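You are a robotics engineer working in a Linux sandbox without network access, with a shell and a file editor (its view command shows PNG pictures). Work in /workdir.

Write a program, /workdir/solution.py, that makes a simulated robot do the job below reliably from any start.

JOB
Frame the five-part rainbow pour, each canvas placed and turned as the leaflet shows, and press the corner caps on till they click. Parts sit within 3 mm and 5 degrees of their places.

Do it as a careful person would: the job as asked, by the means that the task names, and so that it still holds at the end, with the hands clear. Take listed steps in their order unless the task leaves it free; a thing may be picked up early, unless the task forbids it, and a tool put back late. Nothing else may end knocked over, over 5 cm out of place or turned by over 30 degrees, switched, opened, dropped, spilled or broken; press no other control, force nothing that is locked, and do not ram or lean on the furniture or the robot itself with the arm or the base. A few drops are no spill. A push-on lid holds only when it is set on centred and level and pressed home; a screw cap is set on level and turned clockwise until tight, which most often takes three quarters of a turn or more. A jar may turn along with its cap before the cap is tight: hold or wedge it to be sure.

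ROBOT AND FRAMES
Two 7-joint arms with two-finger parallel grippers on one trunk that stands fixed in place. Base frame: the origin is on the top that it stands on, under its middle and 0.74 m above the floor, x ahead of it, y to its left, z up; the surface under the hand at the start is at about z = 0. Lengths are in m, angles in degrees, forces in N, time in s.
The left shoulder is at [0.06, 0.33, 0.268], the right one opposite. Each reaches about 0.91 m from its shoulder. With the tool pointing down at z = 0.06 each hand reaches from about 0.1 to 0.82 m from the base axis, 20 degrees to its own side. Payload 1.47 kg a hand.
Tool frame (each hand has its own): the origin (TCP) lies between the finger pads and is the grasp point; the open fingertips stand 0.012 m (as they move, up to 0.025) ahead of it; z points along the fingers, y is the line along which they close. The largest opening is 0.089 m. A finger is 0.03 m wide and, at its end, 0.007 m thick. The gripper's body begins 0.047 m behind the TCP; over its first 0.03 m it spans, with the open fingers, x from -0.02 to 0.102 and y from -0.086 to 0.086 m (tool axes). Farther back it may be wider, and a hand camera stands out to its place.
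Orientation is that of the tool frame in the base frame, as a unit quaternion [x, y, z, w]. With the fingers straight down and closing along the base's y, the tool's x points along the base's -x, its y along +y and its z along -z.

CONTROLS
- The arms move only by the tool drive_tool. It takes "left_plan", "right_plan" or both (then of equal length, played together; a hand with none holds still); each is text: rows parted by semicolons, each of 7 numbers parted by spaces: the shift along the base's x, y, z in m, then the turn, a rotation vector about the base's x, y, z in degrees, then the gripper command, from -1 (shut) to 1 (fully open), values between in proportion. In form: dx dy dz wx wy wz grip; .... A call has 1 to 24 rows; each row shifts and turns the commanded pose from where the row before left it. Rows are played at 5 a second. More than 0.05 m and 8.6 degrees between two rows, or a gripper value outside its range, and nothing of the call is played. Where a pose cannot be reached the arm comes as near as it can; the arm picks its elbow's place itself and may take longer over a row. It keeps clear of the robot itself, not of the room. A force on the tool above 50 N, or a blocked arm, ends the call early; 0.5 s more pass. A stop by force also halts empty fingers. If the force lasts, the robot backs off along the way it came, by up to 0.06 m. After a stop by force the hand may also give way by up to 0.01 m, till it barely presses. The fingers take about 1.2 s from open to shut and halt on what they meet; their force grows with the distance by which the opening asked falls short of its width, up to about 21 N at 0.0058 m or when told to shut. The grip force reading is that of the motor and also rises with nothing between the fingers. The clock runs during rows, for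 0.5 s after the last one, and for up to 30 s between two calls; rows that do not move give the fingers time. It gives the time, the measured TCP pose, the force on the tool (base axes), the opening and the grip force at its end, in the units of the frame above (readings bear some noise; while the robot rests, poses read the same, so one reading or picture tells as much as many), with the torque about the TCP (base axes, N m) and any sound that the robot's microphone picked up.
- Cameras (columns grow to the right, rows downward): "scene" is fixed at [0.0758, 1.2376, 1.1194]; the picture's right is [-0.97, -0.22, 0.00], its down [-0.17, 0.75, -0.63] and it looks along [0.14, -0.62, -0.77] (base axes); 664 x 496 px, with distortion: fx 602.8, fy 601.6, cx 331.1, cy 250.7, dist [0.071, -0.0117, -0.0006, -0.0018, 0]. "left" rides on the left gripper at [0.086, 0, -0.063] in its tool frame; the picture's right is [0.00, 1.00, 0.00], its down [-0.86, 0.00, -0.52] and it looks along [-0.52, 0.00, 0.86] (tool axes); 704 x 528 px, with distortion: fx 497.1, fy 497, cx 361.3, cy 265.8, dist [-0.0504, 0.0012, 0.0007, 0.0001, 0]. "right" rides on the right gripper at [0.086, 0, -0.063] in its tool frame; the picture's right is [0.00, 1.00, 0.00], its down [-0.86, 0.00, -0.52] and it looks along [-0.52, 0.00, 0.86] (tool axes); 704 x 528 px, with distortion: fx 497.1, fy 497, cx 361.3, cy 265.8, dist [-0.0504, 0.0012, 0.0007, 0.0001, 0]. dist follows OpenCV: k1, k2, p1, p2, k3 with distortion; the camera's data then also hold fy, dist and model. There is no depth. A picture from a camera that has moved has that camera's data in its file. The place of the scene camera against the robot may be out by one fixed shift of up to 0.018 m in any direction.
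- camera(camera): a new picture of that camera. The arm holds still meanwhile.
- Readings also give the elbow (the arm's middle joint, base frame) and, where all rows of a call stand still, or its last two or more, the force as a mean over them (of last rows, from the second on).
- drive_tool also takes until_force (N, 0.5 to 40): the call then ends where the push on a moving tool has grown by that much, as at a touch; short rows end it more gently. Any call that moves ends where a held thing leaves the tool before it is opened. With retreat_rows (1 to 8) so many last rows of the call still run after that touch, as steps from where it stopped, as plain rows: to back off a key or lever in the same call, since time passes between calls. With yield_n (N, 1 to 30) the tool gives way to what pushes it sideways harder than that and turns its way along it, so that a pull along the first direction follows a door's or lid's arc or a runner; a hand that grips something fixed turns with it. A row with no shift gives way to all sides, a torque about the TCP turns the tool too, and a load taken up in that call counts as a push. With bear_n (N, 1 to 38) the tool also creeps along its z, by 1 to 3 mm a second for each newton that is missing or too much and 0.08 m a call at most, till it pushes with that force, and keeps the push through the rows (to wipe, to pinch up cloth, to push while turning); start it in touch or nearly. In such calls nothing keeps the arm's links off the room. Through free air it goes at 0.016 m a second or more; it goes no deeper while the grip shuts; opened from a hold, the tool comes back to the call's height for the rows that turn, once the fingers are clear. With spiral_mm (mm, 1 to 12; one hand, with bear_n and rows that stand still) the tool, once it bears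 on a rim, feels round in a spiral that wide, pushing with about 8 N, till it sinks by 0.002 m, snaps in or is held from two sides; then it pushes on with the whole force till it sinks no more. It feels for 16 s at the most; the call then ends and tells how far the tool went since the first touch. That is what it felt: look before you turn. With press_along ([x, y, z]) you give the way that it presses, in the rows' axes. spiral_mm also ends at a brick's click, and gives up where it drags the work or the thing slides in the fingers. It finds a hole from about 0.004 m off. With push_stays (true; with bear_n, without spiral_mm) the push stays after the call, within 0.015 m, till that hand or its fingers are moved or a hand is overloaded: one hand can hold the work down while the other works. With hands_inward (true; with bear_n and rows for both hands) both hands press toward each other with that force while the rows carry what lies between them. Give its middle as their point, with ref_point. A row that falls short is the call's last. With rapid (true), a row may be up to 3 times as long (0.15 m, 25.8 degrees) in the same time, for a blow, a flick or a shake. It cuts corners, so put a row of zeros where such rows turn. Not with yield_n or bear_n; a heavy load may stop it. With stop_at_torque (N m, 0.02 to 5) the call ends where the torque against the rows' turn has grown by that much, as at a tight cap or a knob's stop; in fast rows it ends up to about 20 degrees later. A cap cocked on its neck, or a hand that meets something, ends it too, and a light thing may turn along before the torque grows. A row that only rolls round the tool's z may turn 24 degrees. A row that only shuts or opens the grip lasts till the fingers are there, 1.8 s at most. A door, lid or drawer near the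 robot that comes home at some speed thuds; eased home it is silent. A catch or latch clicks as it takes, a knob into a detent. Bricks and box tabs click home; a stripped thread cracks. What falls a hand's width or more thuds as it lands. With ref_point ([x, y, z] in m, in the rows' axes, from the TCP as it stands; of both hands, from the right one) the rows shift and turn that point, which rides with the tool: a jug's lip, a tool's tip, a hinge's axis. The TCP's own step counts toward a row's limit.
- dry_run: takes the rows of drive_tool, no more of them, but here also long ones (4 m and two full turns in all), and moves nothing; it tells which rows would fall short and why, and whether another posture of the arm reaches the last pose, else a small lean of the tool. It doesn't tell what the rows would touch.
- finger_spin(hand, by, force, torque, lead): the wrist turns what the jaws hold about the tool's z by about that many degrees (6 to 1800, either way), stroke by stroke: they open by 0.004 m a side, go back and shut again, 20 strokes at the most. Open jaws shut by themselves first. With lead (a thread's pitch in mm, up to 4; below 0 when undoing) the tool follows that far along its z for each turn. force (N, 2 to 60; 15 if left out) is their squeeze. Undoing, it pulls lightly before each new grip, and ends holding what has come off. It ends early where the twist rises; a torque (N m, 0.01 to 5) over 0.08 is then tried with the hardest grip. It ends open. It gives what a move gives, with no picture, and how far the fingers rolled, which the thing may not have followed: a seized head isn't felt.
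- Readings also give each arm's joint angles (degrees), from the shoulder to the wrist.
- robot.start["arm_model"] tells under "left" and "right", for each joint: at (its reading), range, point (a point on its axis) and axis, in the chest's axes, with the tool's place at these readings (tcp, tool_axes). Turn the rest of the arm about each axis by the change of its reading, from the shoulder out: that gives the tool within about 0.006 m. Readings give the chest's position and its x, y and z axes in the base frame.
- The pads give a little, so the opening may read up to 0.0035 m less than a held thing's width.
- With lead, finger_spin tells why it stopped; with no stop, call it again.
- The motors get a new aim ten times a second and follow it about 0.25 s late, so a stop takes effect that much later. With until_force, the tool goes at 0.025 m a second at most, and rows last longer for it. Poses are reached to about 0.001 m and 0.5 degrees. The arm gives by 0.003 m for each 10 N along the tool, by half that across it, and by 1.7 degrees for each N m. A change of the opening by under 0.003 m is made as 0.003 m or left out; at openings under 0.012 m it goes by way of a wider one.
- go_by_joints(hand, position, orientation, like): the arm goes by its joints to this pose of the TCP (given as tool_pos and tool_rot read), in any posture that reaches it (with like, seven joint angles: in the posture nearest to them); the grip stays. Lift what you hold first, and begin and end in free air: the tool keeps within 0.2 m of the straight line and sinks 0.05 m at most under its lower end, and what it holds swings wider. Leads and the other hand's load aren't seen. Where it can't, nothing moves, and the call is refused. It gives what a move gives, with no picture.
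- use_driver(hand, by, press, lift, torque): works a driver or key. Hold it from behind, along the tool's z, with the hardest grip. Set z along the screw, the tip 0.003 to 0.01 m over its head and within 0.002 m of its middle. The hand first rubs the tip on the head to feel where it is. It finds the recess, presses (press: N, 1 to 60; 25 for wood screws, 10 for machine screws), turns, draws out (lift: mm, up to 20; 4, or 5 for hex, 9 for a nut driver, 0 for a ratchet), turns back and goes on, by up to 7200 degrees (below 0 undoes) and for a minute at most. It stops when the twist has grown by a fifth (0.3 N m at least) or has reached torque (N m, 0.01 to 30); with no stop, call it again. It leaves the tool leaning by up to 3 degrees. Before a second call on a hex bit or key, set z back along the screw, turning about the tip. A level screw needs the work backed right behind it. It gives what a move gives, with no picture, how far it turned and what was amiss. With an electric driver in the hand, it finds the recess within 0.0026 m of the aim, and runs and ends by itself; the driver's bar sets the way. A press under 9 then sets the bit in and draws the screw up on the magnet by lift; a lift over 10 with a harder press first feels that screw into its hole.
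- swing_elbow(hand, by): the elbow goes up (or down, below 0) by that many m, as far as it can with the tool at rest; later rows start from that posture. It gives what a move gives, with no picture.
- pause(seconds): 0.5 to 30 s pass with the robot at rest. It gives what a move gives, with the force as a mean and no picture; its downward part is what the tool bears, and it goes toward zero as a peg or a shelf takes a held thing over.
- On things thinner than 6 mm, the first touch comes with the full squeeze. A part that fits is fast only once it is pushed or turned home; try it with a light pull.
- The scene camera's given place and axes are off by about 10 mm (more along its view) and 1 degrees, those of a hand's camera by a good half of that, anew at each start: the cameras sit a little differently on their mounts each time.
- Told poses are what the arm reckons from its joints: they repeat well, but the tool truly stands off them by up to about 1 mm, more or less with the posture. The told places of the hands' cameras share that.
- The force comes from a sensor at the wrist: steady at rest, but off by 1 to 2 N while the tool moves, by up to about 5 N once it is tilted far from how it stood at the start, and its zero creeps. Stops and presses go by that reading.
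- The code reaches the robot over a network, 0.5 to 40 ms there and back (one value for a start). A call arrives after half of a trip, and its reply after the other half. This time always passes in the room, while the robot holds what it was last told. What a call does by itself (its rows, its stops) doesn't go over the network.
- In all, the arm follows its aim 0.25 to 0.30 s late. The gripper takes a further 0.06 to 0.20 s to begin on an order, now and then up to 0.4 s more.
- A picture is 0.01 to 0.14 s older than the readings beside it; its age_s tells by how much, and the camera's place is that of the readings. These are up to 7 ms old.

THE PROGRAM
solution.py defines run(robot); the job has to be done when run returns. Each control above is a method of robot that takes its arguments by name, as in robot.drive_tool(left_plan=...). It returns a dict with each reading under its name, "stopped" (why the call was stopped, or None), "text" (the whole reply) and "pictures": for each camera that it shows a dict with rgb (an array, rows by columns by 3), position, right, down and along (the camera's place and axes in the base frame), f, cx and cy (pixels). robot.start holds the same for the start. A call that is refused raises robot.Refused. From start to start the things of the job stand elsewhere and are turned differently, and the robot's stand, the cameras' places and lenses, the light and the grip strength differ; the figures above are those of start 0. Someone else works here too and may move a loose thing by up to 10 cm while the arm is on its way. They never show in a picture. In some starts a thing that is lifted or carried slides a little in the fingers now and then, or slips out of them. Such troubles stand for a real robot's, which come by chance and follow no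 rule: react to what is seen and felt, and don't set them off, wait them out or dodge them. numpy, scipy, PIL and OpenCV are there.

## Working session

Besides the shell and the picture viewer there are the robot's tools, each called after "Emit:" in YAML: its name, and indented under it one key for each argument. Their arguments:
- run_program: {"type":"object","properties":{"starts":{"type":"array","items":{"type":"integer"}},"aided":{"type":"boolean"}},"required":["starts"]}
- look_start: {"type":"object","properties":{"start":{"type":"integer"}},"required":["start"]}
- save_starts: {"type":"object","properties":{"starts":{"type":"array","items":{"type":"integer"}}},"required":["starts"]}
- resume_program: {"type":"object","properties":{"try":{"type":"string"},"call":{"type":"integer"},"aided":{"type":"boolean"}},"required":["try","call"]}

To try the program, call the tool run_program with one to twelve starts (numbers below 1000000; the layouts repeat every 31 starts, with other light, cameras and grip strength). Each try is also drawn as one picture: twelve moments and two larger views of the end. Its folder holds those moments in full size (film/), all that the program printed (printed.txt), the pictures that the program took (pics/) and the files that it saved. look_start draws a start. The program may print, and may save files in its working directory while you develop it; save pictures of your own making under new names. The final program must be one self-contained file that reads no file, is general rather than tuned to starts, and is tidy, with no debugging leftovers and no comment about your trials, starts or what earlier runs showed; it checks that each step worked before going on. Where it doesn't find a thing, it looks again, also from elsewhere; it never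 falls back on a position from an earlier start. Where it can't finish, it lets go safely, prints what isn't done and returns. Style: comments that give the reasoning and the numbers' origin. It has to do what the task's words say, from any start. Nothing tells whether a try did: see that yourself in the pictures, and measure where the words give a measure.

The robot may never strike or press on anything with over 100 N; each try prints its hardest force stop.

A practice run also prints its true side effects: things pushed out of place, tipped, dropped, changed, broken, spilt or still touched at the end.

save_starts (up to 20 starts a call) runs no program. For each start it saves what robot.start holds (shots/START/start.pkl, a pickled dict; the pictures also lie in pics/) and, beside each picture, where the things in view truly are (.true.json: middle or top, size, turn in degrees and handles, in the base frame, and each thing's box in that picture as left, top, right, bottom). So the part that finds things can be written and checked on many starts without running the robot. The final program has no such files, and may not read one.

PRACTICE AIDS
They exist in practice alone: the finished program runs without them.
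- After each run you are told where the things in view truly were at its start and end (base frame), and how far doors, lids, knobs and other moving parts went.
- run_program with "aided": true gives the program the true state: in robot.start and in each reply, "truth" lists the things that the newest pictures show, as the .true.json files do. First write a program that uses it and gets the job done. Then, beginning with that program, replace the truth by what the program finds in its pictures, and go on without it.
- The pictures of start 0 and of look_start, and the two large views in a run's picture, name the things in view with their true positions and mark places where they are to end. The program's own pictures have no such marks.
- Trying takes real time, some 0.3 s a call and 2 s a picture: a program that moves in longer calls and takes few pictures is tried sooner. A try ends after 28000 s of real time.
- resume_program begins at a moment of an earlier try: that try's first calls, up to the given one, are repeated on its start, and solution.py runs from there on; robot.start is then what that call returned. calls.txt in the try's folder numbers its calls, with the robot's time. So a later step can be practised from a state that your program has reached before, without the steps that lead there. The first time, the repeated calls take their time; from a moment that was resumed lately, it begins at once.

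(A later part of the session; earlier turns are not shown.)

```bash
cd /workdir && wc -l src/*.py && cat mk.sh
```

```text
  199 src/10_geometry.py
   76 src/20_kit.py
  262 src/30_body.py
  303 src/40_sight.py
  190 src/50_arm.py
  210 src/60_table.py
  207 src/70_handling.py
  264 src/80_job.py
 1711 total
#!/bin/sh
# mk.sh            -> final solution.py ; mk.sh tmp/x.py -> dev build
cd /workdir
if [ -n "$1" ]; then cat src/*.py tmp/dev_head.py "$@" > solution.py; else cat src/*.py > solution.py; fi
python3 -m py_compile solution.py
```

```bash
cd /workdir && cat src/10_geometry.py src/20_kit.py src/30_body.py
```

```text
import collections
import functools
import itertools

import cv2
import numpy as np
from scipy.sparse.csgraph import dijkstra
from scipy.spatial.transform import Rotation

MM = 1e-3
DEG = np.pi / 180
UP = np.array([0.0, 0.0, 1.0])


# ---------------------------------------------------------------- geometry
# A pose is a 4 x 4 matrix; lengths are in m and angles in radians.

def rot(axis, angle):
    """Turn about x, y or z (0, 1, 2); an array of angles gives an array of turns."""
    angle = np.asarray(angle, float)
    i, j = ((1, 2), (2, 0), (0, 1))[axis]
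    out = np.zeros(angle.shape + (3, 3))
    out[..., axis, axis] = 1
    out[..., i, i] = out[..., j, j] = np.cos(angle)
    out[..., j, i] = np.sin(angle)
    out[..., i, j] = -np.sin(angle)
    return out


def pose(place=(0, 0, 0), turn=None):
    out = np.eye(4)
    out[:3, 3] = place
    if turn is not None:
        out[:3, :3] = turn
    return out


def flat(x, y, yaw=0.0, z=0.0):
    return pose((x, y, z), rot(2, yaw))


def raised(p, by):
    return pose((0, 0, by)) @ p


def inv(p):
    return pose(-p[:3, :3].T @ p[:3, 3], p[:3, :3].T)


def carry(p, points):
    return np.asarray(points, float) @ p[:3, :3].T + p[:3, 3]


def nudge(v):
    """The pose that six numbers stand for: a shift, then a rotation vector."""
    return pose(v[:3], cv2.Rodrigues(np.array(v[3:6], float))[0])


def between(a, b):
    """Shift and rotation vector, in base axes, that lead from pose a to pose b."""
    turn = Rotation.from_matrix(b[:3, :3] @ a[:3, :3].T).as_rotvec()
    return b[:3, 3] - a[:3, 3], turn


def yaw_of(p):
    return np.arctan2(p[1, 0], p[0, 0])


def level(p):
    """The same place and heading, flat on the table."""
    return flat(*p[:2, 3], yaw_of(p))


def tilt_of(p):
    return np.arccos(np.clip(p[2, 2], -1, 1))


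def wrap(angle, period=2 * np.pi):
    return (angle + period / 2) % period - period / 2


def norm(v):
    return np.sqrt(np.sum(np.square(v), axis=-1))


def unit(v):
    return v / np.maximum(norm(v), 1e-12)[..., None]


def grid(xs, ys, z):
    return np.array([(x, y, z) for x in np.atleast_1d(xs) for y in np.atleast_1d(ys)])


def span(half, count):
    return np.linspace(-half, half, count)


def box_gap(points, centre, half):
    """Distance of points from an upright box, below 0 inside it."""
    d = np.abs(points - centre) - half
    return norm(np.maximum(d, 0)) + np.minimum(d.max(-1), 0)


def box_corners(centre, half):
    return centre + np.array(list(itertools.product((-1, 1), repeat=3))) * half


class Shape:
    """A part as boxes, upright turned pieces and round holes, with its foot at z = 0.

    boxes: (centre, half size, radius of the edges); turned: (x, y, [(radius, z), ...]);
    holes: (x, y, z of the upper face, radius). With creases, the upper faces have colours of
    their own, so that their edges show against the sides too.
    """

    def __init__(self, boxes=(), turned=(), holes=(), creases=False):
        self.boxes = [(np.array(c, float), np.array(h, float), r) for c, h, r in boxes]
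        self.holes, self.creases = holes, creases
        ring = np.linspace(0, 2 * np.pi, 72, endpoint=False)
        self.turned = [np.array([(x + r * np.cos(a), y + r * np.sin(a), z)
                                 for r, z in profile for a in ring]) for x, y, profile in turned]
        self.pieces = [box_corners(c, h) for c, h, _ in self.boxes] + self.turned
        corners = np.concatenate(self.pieces)
        self.centre = (corners.max(0) + corners.min(0)) / 2
        self.half = (corners.max(0) - corners.min(0)) / 2

    def skin(self):
        """Points about 4 mm apart on the boxes' upper faces, and some on the turned pieces."""
        faces = [centre + grid(*(span(h, 2 + int(h / 0.002)) for h in half[:2]), half[2])
                 for centre, half, _ in self.boxes]
        return np.vstack(faces + [corners[::9] for corners in self.turned])

    def rim(self, step, z):
        """Points round the box that holds the shape, at a height and at most a step apart."""
        xs, ys = (span(h, 2 + int(2 * h / step)) for h in self.half[:2])
        return np.array([(x, y, z) for x in xs for y in ys
                         if x in xs[[0, -1]] or y in ys[[0, -1]]])

    def hides(self, eye, points, grow=-0.3 * MM):
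        """Whether one of the boxes stands between the eye and each point."""
        way = points - eye
        way[np.abs(way) < 1e-9] = 1e-9
        hidden = np.zeros(len(points), bool)
        for centre, half, radius in self.boxes:
            a, b = ((centre + s * (half + grow - radius / 2) - eye) / way for s in (-1, 1))
            enter, leave = np.minimum(a, b).max(1), np.maximum(a, b).min(1)
            hidden |= (enter < leave) & (enter < 1) & (leave > 0)
        return hidden

    def outline(self, eye, step):
        """Points of the outline seen from the eye, and the outward direction at each."""
        found = [self._box_outline(k, eye, step) for k in range(len(self.boxes))]
        found += [self._turned_outline(v, eye, step / 2) for v in self.turned]
        for x, y, z, radius in self.holes:
            if eye[2] > z:
                a = np.linspace(0, 2 * np.pi, max(12, int(12 * radius / step)), endpoint=False)
                out = np.stack([np.cos(a), np.sin(a), 0 * a], 1)
                points = (x, y, z) + radius * out
                found.append((points, unit(np.cross(np.cross(UP, out), points - eye))))
        points, outward = (np.concatenate(column) for column in zip(*found))
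        shown = ~self.hides(eye, points)
        return points[shown], outward[shown]

    def _box_outline(self, index, eye, step):
        centre, half, radius = self.boxes[index]
        found = [(np.zeros((0, 3)),) * 2]
        for k, s, t in itertools.product(range(3), (-1, 1), (-1, 1)):
            along, n1, n2 = np.eye(3)[k], s * np.eye(3)[k - 1], t * np.eye(3)[k - 2]
            middle = centre + (n1 + n2) * half
            faces_seen = sum(n @ (eye - middle) > 0 for n in (n1, n2))
            if faces_seen != 1 and not (faces_seen and self.creases and k < 2):
                continue  # an outline edge parts a face that is seen from one that is not
            count = max(2, int(2 * half[k] / step))
            at = ((np.arange(count) + 0.5) / count * 2 - 1) * (half[k] - radius)
            points = middle + at[:, None] * along
            for other, (c, h, _) in enumerate(self.boxes):
                if other != index:  # a seam with another box is no outline
                    points = points[box_gap(points, c, h) > 0.1 * MM]
            out = unit(np.cross(along, points - eye))
            out *= np.copysign(1, out @ (n1 + n2))[:, None]
            found.append((points + radius * (out - n1 - n2), out))
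        return tuple(np.concatenate(column) for column in zip(*found))

    @staticmethod
    def _turned_outline(corners, eye, step):
        look = unit(corners.mean(0) - eye)
        side = unit(np.cross(look, np.eye(3)[np.argmin(np.abs(look))]))
        seen = (corners - eye) @ np.array([side, np.cross(look, side), look]).T
        picture = 1000 * seen[:, :2] / seen[:, 2:]
        hull = cv2.convexHull(picture.astype(np.float32), returnPoints=False)[:, 0]
        hull = np.append(hull, hull[0])
        run = np.append(0, np.cumsum(norm(np.diff(picture[hull], axis=0))))
        count = max(16, int(run[-1] / 1000 * seen[:, 2].mean() / step))
        at = (np.arange(count) + 0.5) / count * run[-1]
        points = np.stack([np.interp(at, run, corners[hull, k]) for k in range(3)], 1)
        along = np.diff(corners[hull], axis=0)[np.searchsorted(run, at) - 1]
        out = unit(np.cross(along, points - eye))
        return points, out * np.sign(np.sum(out * (points - corners.mean(0)), 1))[:, None]


# ---------------------------------------------------------------- the kit
# Sizes are measured on the parts themselves, by camera and by touch. The board's frame has x to
# the right and y up, as the leaflet draws it from above.

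COLOURS = ("red", "yellow", "green", "blue", "purple")  # the leaflet's order from left to right
BOARD_TOP = 0.0105
BLOCK_TOP = 0.0188
PITCH = 0.068  # from block to block
PIN_X, PIN_Y, PIN_TOP, PIN_RADIUS = 0.186, 0.075, 0.039, 0.003
RAIL_WIDTH, RAIL_HEIGHT, LAP, HOLE_RADIUS = 0.018, 0.020, 0.0185, 0.00355
CORNERS = list(itertools.product((-1, 1), repeat=2))
PIN_PROFILE = [(PIN_RADIUS, BOARD_TOP), (PIN_RADIUS, PIN_TOP - MM), (PIN_RADIUS - MM, PIN_TOP)]
LEAFLET = np.array([0.21, 0.0965, 0.265])  # half width, half depth and height of its stand
LEAFLET_LEAN = 30 * DEG
LEAFLET_CORNERS = np.array([(s * LEAFLET[0], y, z) for s in (-1, 1) for y, z in (
    (-LEAFLET[1], 0), (LEAFLET[1], 0), (LEAFLET[2] * np.tan(LEAFLET_LEAN) - LEAFLET[1], LEAFLET[2]))])


def canvas_shape(width=0.05):
    """The white end of the pour lies at +y, the black one at -y. In a grip it is narrower."""
    return Shape([((0, 0, 0.00815), (width / 2, 0.05, 0.00815), 0.6 * MM)], creases=True)


def rail_shape(hole_x, lap_foot):
    """A bar whose two ends are half as thick, each with a hole for a pin."""
    end, side, half = hole_x + RAIL_WIDTH / 2, RAIL_WIDTH / 2, RAIL_HEIGHT / 2
    laps = [((s * (end - LAP / 2), 0, lap_foot + half / 2), (LAP / 2, side, half / 2), 0)
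            for s in (-1, 1)]
    return Shape([((0, 0, half), (end - LAP, side, half), 0)] + laps,
                 holes=[(s * hole_x, 0, lap_foot + half, HOLE_RADIUS) for s in (-1, 1)])


SHAPES = {
    "board": Shape([((0, 0, BOARD_TOP / 2), (0.195, 0.084, BOARD_TOP / 2), 0)]
                   + [((k * PITCH, 0, (BLOCK_TOP + BOARD_TOP) / 2),
                       (0.014, 0.039, (BLOCK_TOP - BOARD_TOP) / 2), 1.5 * MM) for k in range(-2, 3)],
                   [(i * PIN_X, j * PIN_Y, PIN_PROFILE) for i, j in CORNERS]),
    "canvas": canvas_shape(),
    "long rail": rail_shape(PIN_X, 0),
    "short rail": rail_shape(PIN_Y, RAIL_HEIGHT / 2),
    "cap": Shape(turned=[(0, 0, [(0.008, 0)] + [(0.008 * f, 0.0154 - 0.0034 * f * f)
                                                for f in (1, 0.8, 0.6, 0.3)])]),
    "tape": Shape(turned=[(0, 0, [(0.056, 0), (0.056, 0.025)])]),  # not of the kit: to be left alone
}
PIN_END = Shape(turned=[(0, 0, [(r, max(z - BOARD_TOP - RAIL_HEIGHT, 0)) for r, z in PIN_PROFILE])])


class Part:
    """One thing on the table. Its pose is None while it is not known where it is."""

    def __init__(self, kind, colour=None):
        self.kind, self.colour, self.shape = kind, colour, SHAPES[kind]
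        self.name = f"{colour} {kind}" if colour else kind
        self.pose = self.last_seen = None


class Seat:
    """A place on the board, in the board's frame, and the part that sits there."""

    def __init__(self, name, x, y, z, yaw=0.0):
        self.name, self.pose, self.part = name, flat(x, y, yaw, z), None
        self.pressed = False

    @property
    def done(self):
        return self.part is not None and (self.pressed or self.name != "cap")


def leaflet_steps():
    """The seats of the leaflet's steps 2 to 5; within a step their order is free."""
    return [[Seat(f"{c} canvas", (k - 2) * PITCH, 0, BOARD_TOP) for k, c in enumerate(COLOURS)],
            [Seat("long rail", 0, s * PIN_Y, BOARD_TOP) for s in (-1, 1)],
            [Seat("short rail", s * PIN_X, 0, BOARD_TOP, 90 * DEG) for s in (-1, 1)],
            [Seat("cap", i * PIN_X, j * PIN_Y, BOARD_TOP + RAIL_HEIGHT) for i, j in CORNERS]]


# ---------------------------------------------------------------- the robot's body
# Link offsets and joint ranges are those of robot.start["arm_model"]; the ranges are 5 degrees
# short of the true ones, so that a straight stroke from a planned posture still has room.

UPPER_ARM = np.array([0.0525, 0, 0.293])
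FOREARM = np.array([-0.0775, 0, 0.3425])
WRIST = np.array([-0.076, 0, 0.247])
RANGES = DEG * np.array([(-170, 170), (-111, 113), (-170, 170), (32, 176), (-170, 170),
                         (-90, 173), (-170, 170)])

# Balls (x, y, z, radius) that cover each link of the right arm, as its pictures show it.
# The left arm is its mirror image.
LINK_BALLS = [np.array(balls) for balls in (
    [(0, 0, -.07, .048), (0, 0, 0, .05), (0, .04, 0, .05)],
    [(0, .075, 0, .05), (0, .07, .06, .04), (0, .04, .115, .045), (0, 0, .16, .047)],
    [(-.05, 0, -.08, .047), (-.025, 0, -.04, .047), (0, 0, 0, .05), (0, -.035, 0, .048)],
    [(0, -.065, 0, .045), (-.03, -.065, .05, .038), (-.06, -.04, .1, .042), (-.0775, 0, .15, .045)],
    [(0, 0, -.14, .043), (0, .02, -.09, .042), (0, .055, -.05, .036), (0, .06, 0, .04)],
    [(0, 0, 0, .044), (0, -.03, 0, .042), (-.076, 0, -.02, .042), (-.076, 0, .03, .042),
     (-.076, 0, .08, .042)],
    [(0, 0, -.125, .043), (0, .02, -.09, .036), (0, -.02, -.09, .036), (.055, 0, -.11, .016),
     (.09, 0, -.075, .024)])]
RADII = np.append(np.concatenate(LINK_BALLS)[:, 3], (.024, .024, .018, .018))  # knuckles, fingers
NEAR_SHOULDER, NEAR_HAND = slice(0, 7), slice(17, None)

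# What never moves, as upright cylinders (x, y, radius, foot, top): the two arms' flanges and
# columns; the mast's foot, its bracket, the mast, which leans back a little, and its head.
POSTS = np.array([(.06, .33, .064, 0, .02), (.06, .33, .05, 0, .2), (.06, -.33, .064, 0, .02),
                  (.06, -.33, .05, 0, .2), (0, 0, .047, 0, .1), (.04, 0, .033, .08, .125),
                  (-.06, 0, .04, .08, .15), (0, 0, .025, .1, .35), (-.015, 0, .03, .35, .9),
                  (0, 0, .12, .88, 1.3)])
BASES = np.array([(0.06, 0.33), (0.06, -0.33)])

OPEN = 0.0889
FINGERS_DOWN = rot(1, np.pi)
MOUNT = pose((0.086, 0, -0.063), rot(1, -31.14 * DEG) @ rot(2, 90 * DEG))  # camera on the tool


def fingertip(opening):
    """How far the tips stand ahead of the TCP: the fingers swing on links 55 mm long."""
    return np.sqrt(0.055 ** 2 - (0.0355 - (OPEN - opening) / 2) ** 2) - 0.030


def fingers(opening):
    """Both fingers in the tool's frame; they thicken in two steps from the tip up."""
    tip = fingertip(opening)
    return Shape([((0, s * (opening + thick) / 2, tip - (low + high) / 2),
                   (0.015, thick / 2, (high - low) / 2), 0) for s in (-1, 1)
                  for low, high, thick in ((0, .017, .007), (.017, .036, .013), (.036, .07, .03))])


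class Chain:
    """Kinematics of one arm. A posture is its 7 joint angles; most methods take many at once."""

    def __init__(self, side):
        self.outward = 1 if side == "left" else -1
        self.shoulder = np.array([0.06, 0.33 * self.outward, 0.268])
        self.signs = np.array([-self.outward, 1] * 3 + [-self.outward])  # posture to readings

    def links(self, q):
        place, turn, out = self.shoulder + 0 * q[..., :3], np.eye(3), []
        for k, offset in enumerate((0, 0, UPPER_ARM, 0, FOREARM, 0, WRIST)):
            before, turn = turn, turn @ rot(2 - k % 2, q[..., k] + np.pi * (k == 6))
            if k in (2, 4, 6):
                place = place + (turn if k == 2 else before) @ offset
            out.append((place, turn))
        return out

    def tool(self, q):
        return pose(*self.links(q)[-1])

    def balls(self, q, opening, load=()):
        """Centres of the balls that cover the arm, followed by the points of what it holds."""
        jaws = [(0, s * (opening / 2 + out), z) for out, z in ((.018, -.055), (.008, -.015))
                for s in (-1, 1)]
        local = [b[:, :3] * (1, -self.outward, 1) for b in LINK_BALLS]
        local[-1] = np.vstack([local[-1], jaws, np.reshape(load, (-1, 3))])
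        return np.concatenate([place[..., None, :] + points @ np.swapaxes(turn, -1, -2)
                               for (place, turn), points in zip(self.links(q), local)], -2)

    def postures(self, tool):
        """Postures that reach a pose, the easiest first.

        With joint 7 given, the wrist's place is known, its distance from the shoulder gives the
        elbow's bend, and the forearm has to stand square to joint 6. Joint 7 is stepped round
        from where the arm lies in one upright plane.
        """
        square = tool[:3, :3].T @ np.cross(UP, tool[:3, 3] - self.shoulder)
        steps = np.concatenate([np.arange(-180, 180, 4.0), (-2, -1, 1, 2, 178, 179, -179, -178)])
        q7 = wrap(np.arctan2(-square[0], -square[1]) + steps * DEG)
        hand = tool[:3, :3] @ rot(2, -q7 - np.pi)
        span = tool[:3, 3] - hand @ WRIST - self.shoulder
        upper, fore, line = norm(UPPER_ARM), norm(FOREARM), unit(span)
        straight = np.arctan2(UPPER_ARM[0], UPPER_ARM[2]) - np.arctan2(FOREARM[0], FOREARM[2])
        found = []
        with np.errstate(invalid="ignore", divide="ignore"):  # out of reach gives nan
            q4 = straight + np.arccos((norm(span) ** 2 - upper ** 2 - fore ** 2) / (2 * upper * fore))
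            bent = UPPER_ARM + rot(1, q4) @ FOREARM
            lead = np.arctan2(bent[:, 0], bent[:, 2])
            along = np.sum(hand[:, :, 1] * line, 1)
            across = hand[:, :, 1] - along[:, None] * line
            cos = (-along / np.tan(q4 - lead) / norm(across))[:, None]
            for s, t in CORNERS:
                e = cos * unit(across) + s * np.sqrt(1 - cos ** 2) * np.cross(line, unit(across))
                arm = np.stack([e, np.cross(line, e), line], 2) @ rot(1, -lead)
                rest = np.swapaxes(arm @ rot(1, q4), 1, 2) @ hand
                found.append(np.stack([
                    np.arctan2(t * arm[:, 1, 2], t * arm[:, 0, 2]), t * np.arccos(arm[:, 2, 2]),
                    np.arctan2(t * arm[:, 2, 1], -t * arm[:, 2, 0]), q4,
                    np.arctan2(-rest[:, 0, 1], rest[:, 1, 1]),
                    np.arctan2(-rest[:, 2, 0], rest[:, 2, 2]), q7], 1))
            q = np.concatenate(found)
            q = q[((q > RANGES[:, 0]) & (q < RANGES[:, 1])).all(1)]
        return q[np.argsort(strain(q))]


def strain(q):
    """How awkward a posture is: 0 for an arm in one upright plane, far from its joints' ends."""
    room = np.minimum(q - RANGES[:, 0], RANGES[:, 1] - q)
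    return (q[..., 2] ** 2 + 0.4 * q[..., 4] ** 2 + 0.03 * q[..., 0] ** 2
            + 4 * np.sum(np.maximum(0.3 - room, 0) ** 2, -1))


class Room:
    """What the arms have to keep off."""

    def __init__(self):
        self.leaflet = None  # its pose: x along its face, y to its back
        # Walls are not looked for. The arms keep over what is known to be open: the room round
        # their own bases, and round whatever has been seen to stand on the table.
        self.open = np.zeros((0, 2))
        self.widen(BASES, 0.40)

    def widen(self, places, radius=0.15):
        ring = radius * rot(2, np.arange(12) * 30 * DEG)[:, :2, 0]
        known = np.vstack([self.open] + [place[:2] + ring for place in places])
        self.open = cv2.convexHull(np.round(known, 2).astype(np.float32))[:, 0].astype(float)

    def set_leaflet(self, place):
        if place is not None:
            self.leaflet = place
            self.widen(carry(place, LEAFLET_CORNERS[::3]))

    def gaps(self, points, unknown=True):
        """Distance of points from the robot's fixed parts and from the leaflet.

        While the leaflet is unknown, it counts as standing anywhere ahead of the bases.
        """
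        p = points[..., None, :]
        aside = norm(p[..., :2] - POSTS[:, :2]) - POSTS[:, 2]
        above = np.maximum(POSTS[:, 3] - p[..., 2], p[..., 2] - POSTS[:, 4])
        gap = np.where((aside > 0) & (above > 0), np.hypot(aside, above),
                       np.maximum(aside, above)).min(-1)
        if self.leaflet is None:
            near = 0.28 - points[..., 0]
            return np.minimum(gap, np.maximum(points[..., 2] - LEAFLET[2], near)) if unknown else gap
        x, y, z = np.moveaxis(carry(inv(self.leaflet), points), -1, 0)
        face = z * np.sin(LEAFLET_LEAN) - (y + LEAFLET[1]) * np.cos(LEAFLET_LEAN)
        sides = np.stack([np.abs(x) - LEAFLET[0], np.maximum(face, z - LEAFLET[2])], -1)
        return np.minimum(gap, norm(np.maximum(sides, 0)) + np.minimum(sides.max(-1), 0))

    def beyond(self, points):
        """How far points stand out of the room that is known to be open."""
        out = unit(np.roll(self.open, -1, 0) - self.open)[:, ::-1] * (1, -1)
        return (points[..., :2] @ out.T - np.sum(self.open * out, 1)).max(-1)


CLEAR = 0.012  # kept between the arm and all else
CARRY_HEIGHT = 0.056  # the tips and their load pass 10 mm over the finished frame


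class Planner:
    """Postures and paths for one arm, with a given opening and load, while the other rests."""

    def __init__(self, chain, room, other_balls, opening, load=(), refused=()):
        self.chain, self.room, self.other, self.opening = chain, room, other_balls, opening
        self.refused = refused
        tips = [(0.015 * i, j * (opening / 2 + 0.007), fingertip(opening)) for i, j in CORNERS]
        self.load = np.vstack([tips, np.reshape(load, (-1, 3))])
        self.radii = np.append(RADII, np.zeros(len(self.load)))

    def slack(self, q, floor):
        """The least room to spare in each posture; below 0, something is too close."""
        balls, radii = self.chain.balls(q, self.opening, self.load), self.radii
        moving, size = balls[:, 3:], radii[3:]  # the first link only turns on its column
        own = norm(balls[:, NEAR_HAND, None] - balls[:, None, NEAR_SHOULDER])
        squares = (np.sum(moving ** 2, 2)[..., None] + np.sum(self.other ** 2, 1)
                   - 2 * moving @ self.other.T)
        return np.minimum.reduce([
            (self.room.gaps(moving) - size).min(1) - CLEAR,
            (own - radii[NEAR_HAND, None] - radii[NEAR_SHOULDER]).min((1, 2)) - CLEAR,
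            (np.sqrt(np.abs(squares)) - size[:, None] - RADII).min((1, 2)) - 2 * CLEAR,
            -(self.room.beyond(moving) + size).max(1),
            (moving[..., 2] - size)[:, :len(RADII) - 7].min(1) - min(floor + 0.04, CARRY_HEIGHT),
            balls[:, len(RADII):, 2].min(1) - floor])

    def posture(self, tool, floor=CARRY_HEIGHT, near=None):
        """The easiest free posture for a pose, or the one next to a given posture; else None."""
        q = self.chain.postures(tool)
        for refused in self.refused:
            q = q[np.abs(q - refused).max(1) > 12 * DEG]
        if near is not None:
            far = np.abs(q - near).max(1)
            q = q[np.argsort(far)][:min(3, np.sum(far < 35 * DEG))]
        for batch in np.split(q, (6, 40)):
            if len(batch):
                free = batch[self.slack(batch, floor) > 0]
                if len(free):
                    return free[np.argmin(self.cost(free))]
        return None

    def cost(self, q):
        return strain(q) + 60 * np.maximum(0.02 - self.slack(q, floor=-1), 0)

    def stroke(self, tool, rise):
        """Posture and cost for coming straight down on a pose from so far above it, or None."""
        low = self.posture(tool, floor=-4 * MM)
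        high = None if low is None else self.posture(raised(tool, rise), near=low)
        if high is None:
            return None
        return high, self.cost(np.array([low, high])).max()

    def is_free(self, a, b):
        """Whether the joints may run straight from a to b; from a tight start, no tighter."""
        steps = 2 + int(np.abs(b - a).max() / (2.5 * DEG))
        slack = self.slack(np.linspace(a, b, steps), CARRY_HEIGHT)
        return slack.min() > min(slack[0], 0) - 2 * MM

    def path(self, start, goal):
        """Postures that lead from start to goal, or None: a road map whose edges are tried lazily."""
        if self.is_free(start, goal):
            return [start, goal]
        nodes = [start, goal]
        for q, rise in itertools.product((start, goal), (0.03, 0.08, 0.16, 0.26)):
            higher = self.chain.postures(raised(self.chain.tool(q), rise))
            nodes += list(higher[np.argsort(np.abs(higher - q).max(1))[:1]])
        nodes, draw = np.array(nodes), np.random.default_rng(0)
        for spread in (0.15, 0.4, 0.8):
            ends = nodes[draw.integers(len(nodes), size=(2, 250))]
            extra = ends[0] + draw.random((250, 1)) * (ends[1] - ends[0])
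            extra = np.clip(extra + draw.normal(0, spread, extra.shape), *RANGES.T)
            nodes = np.vstack([nodes, extra[self.slack(extra, CARRY_HEIGHT) > 5 * MM][:70]])
            place = self.chain.links(nodes)[-1][0]
            cost = 0.2 + norm(nodes[:, None] - nodes) + 3 * norm(place[:, None] - place)
            checked = set()
            for _ in range(300):
                length, before = dijkstra(cost, indices=0, return_predecessors=True)
                if not np.isfinite(length[1]):
                    break
                route = [1]
                while route[0]:
                    route.insert(0, before[route[0]])
                for edge in zip(route, route[1:]):
                    if edge not in checked and not self.is_free(*nodes[list(edge)]):
                        cost[edge] = np.inf
                        break
                    checked.add(edge)
                else:
                    return list(nodes[route])
        return None
```

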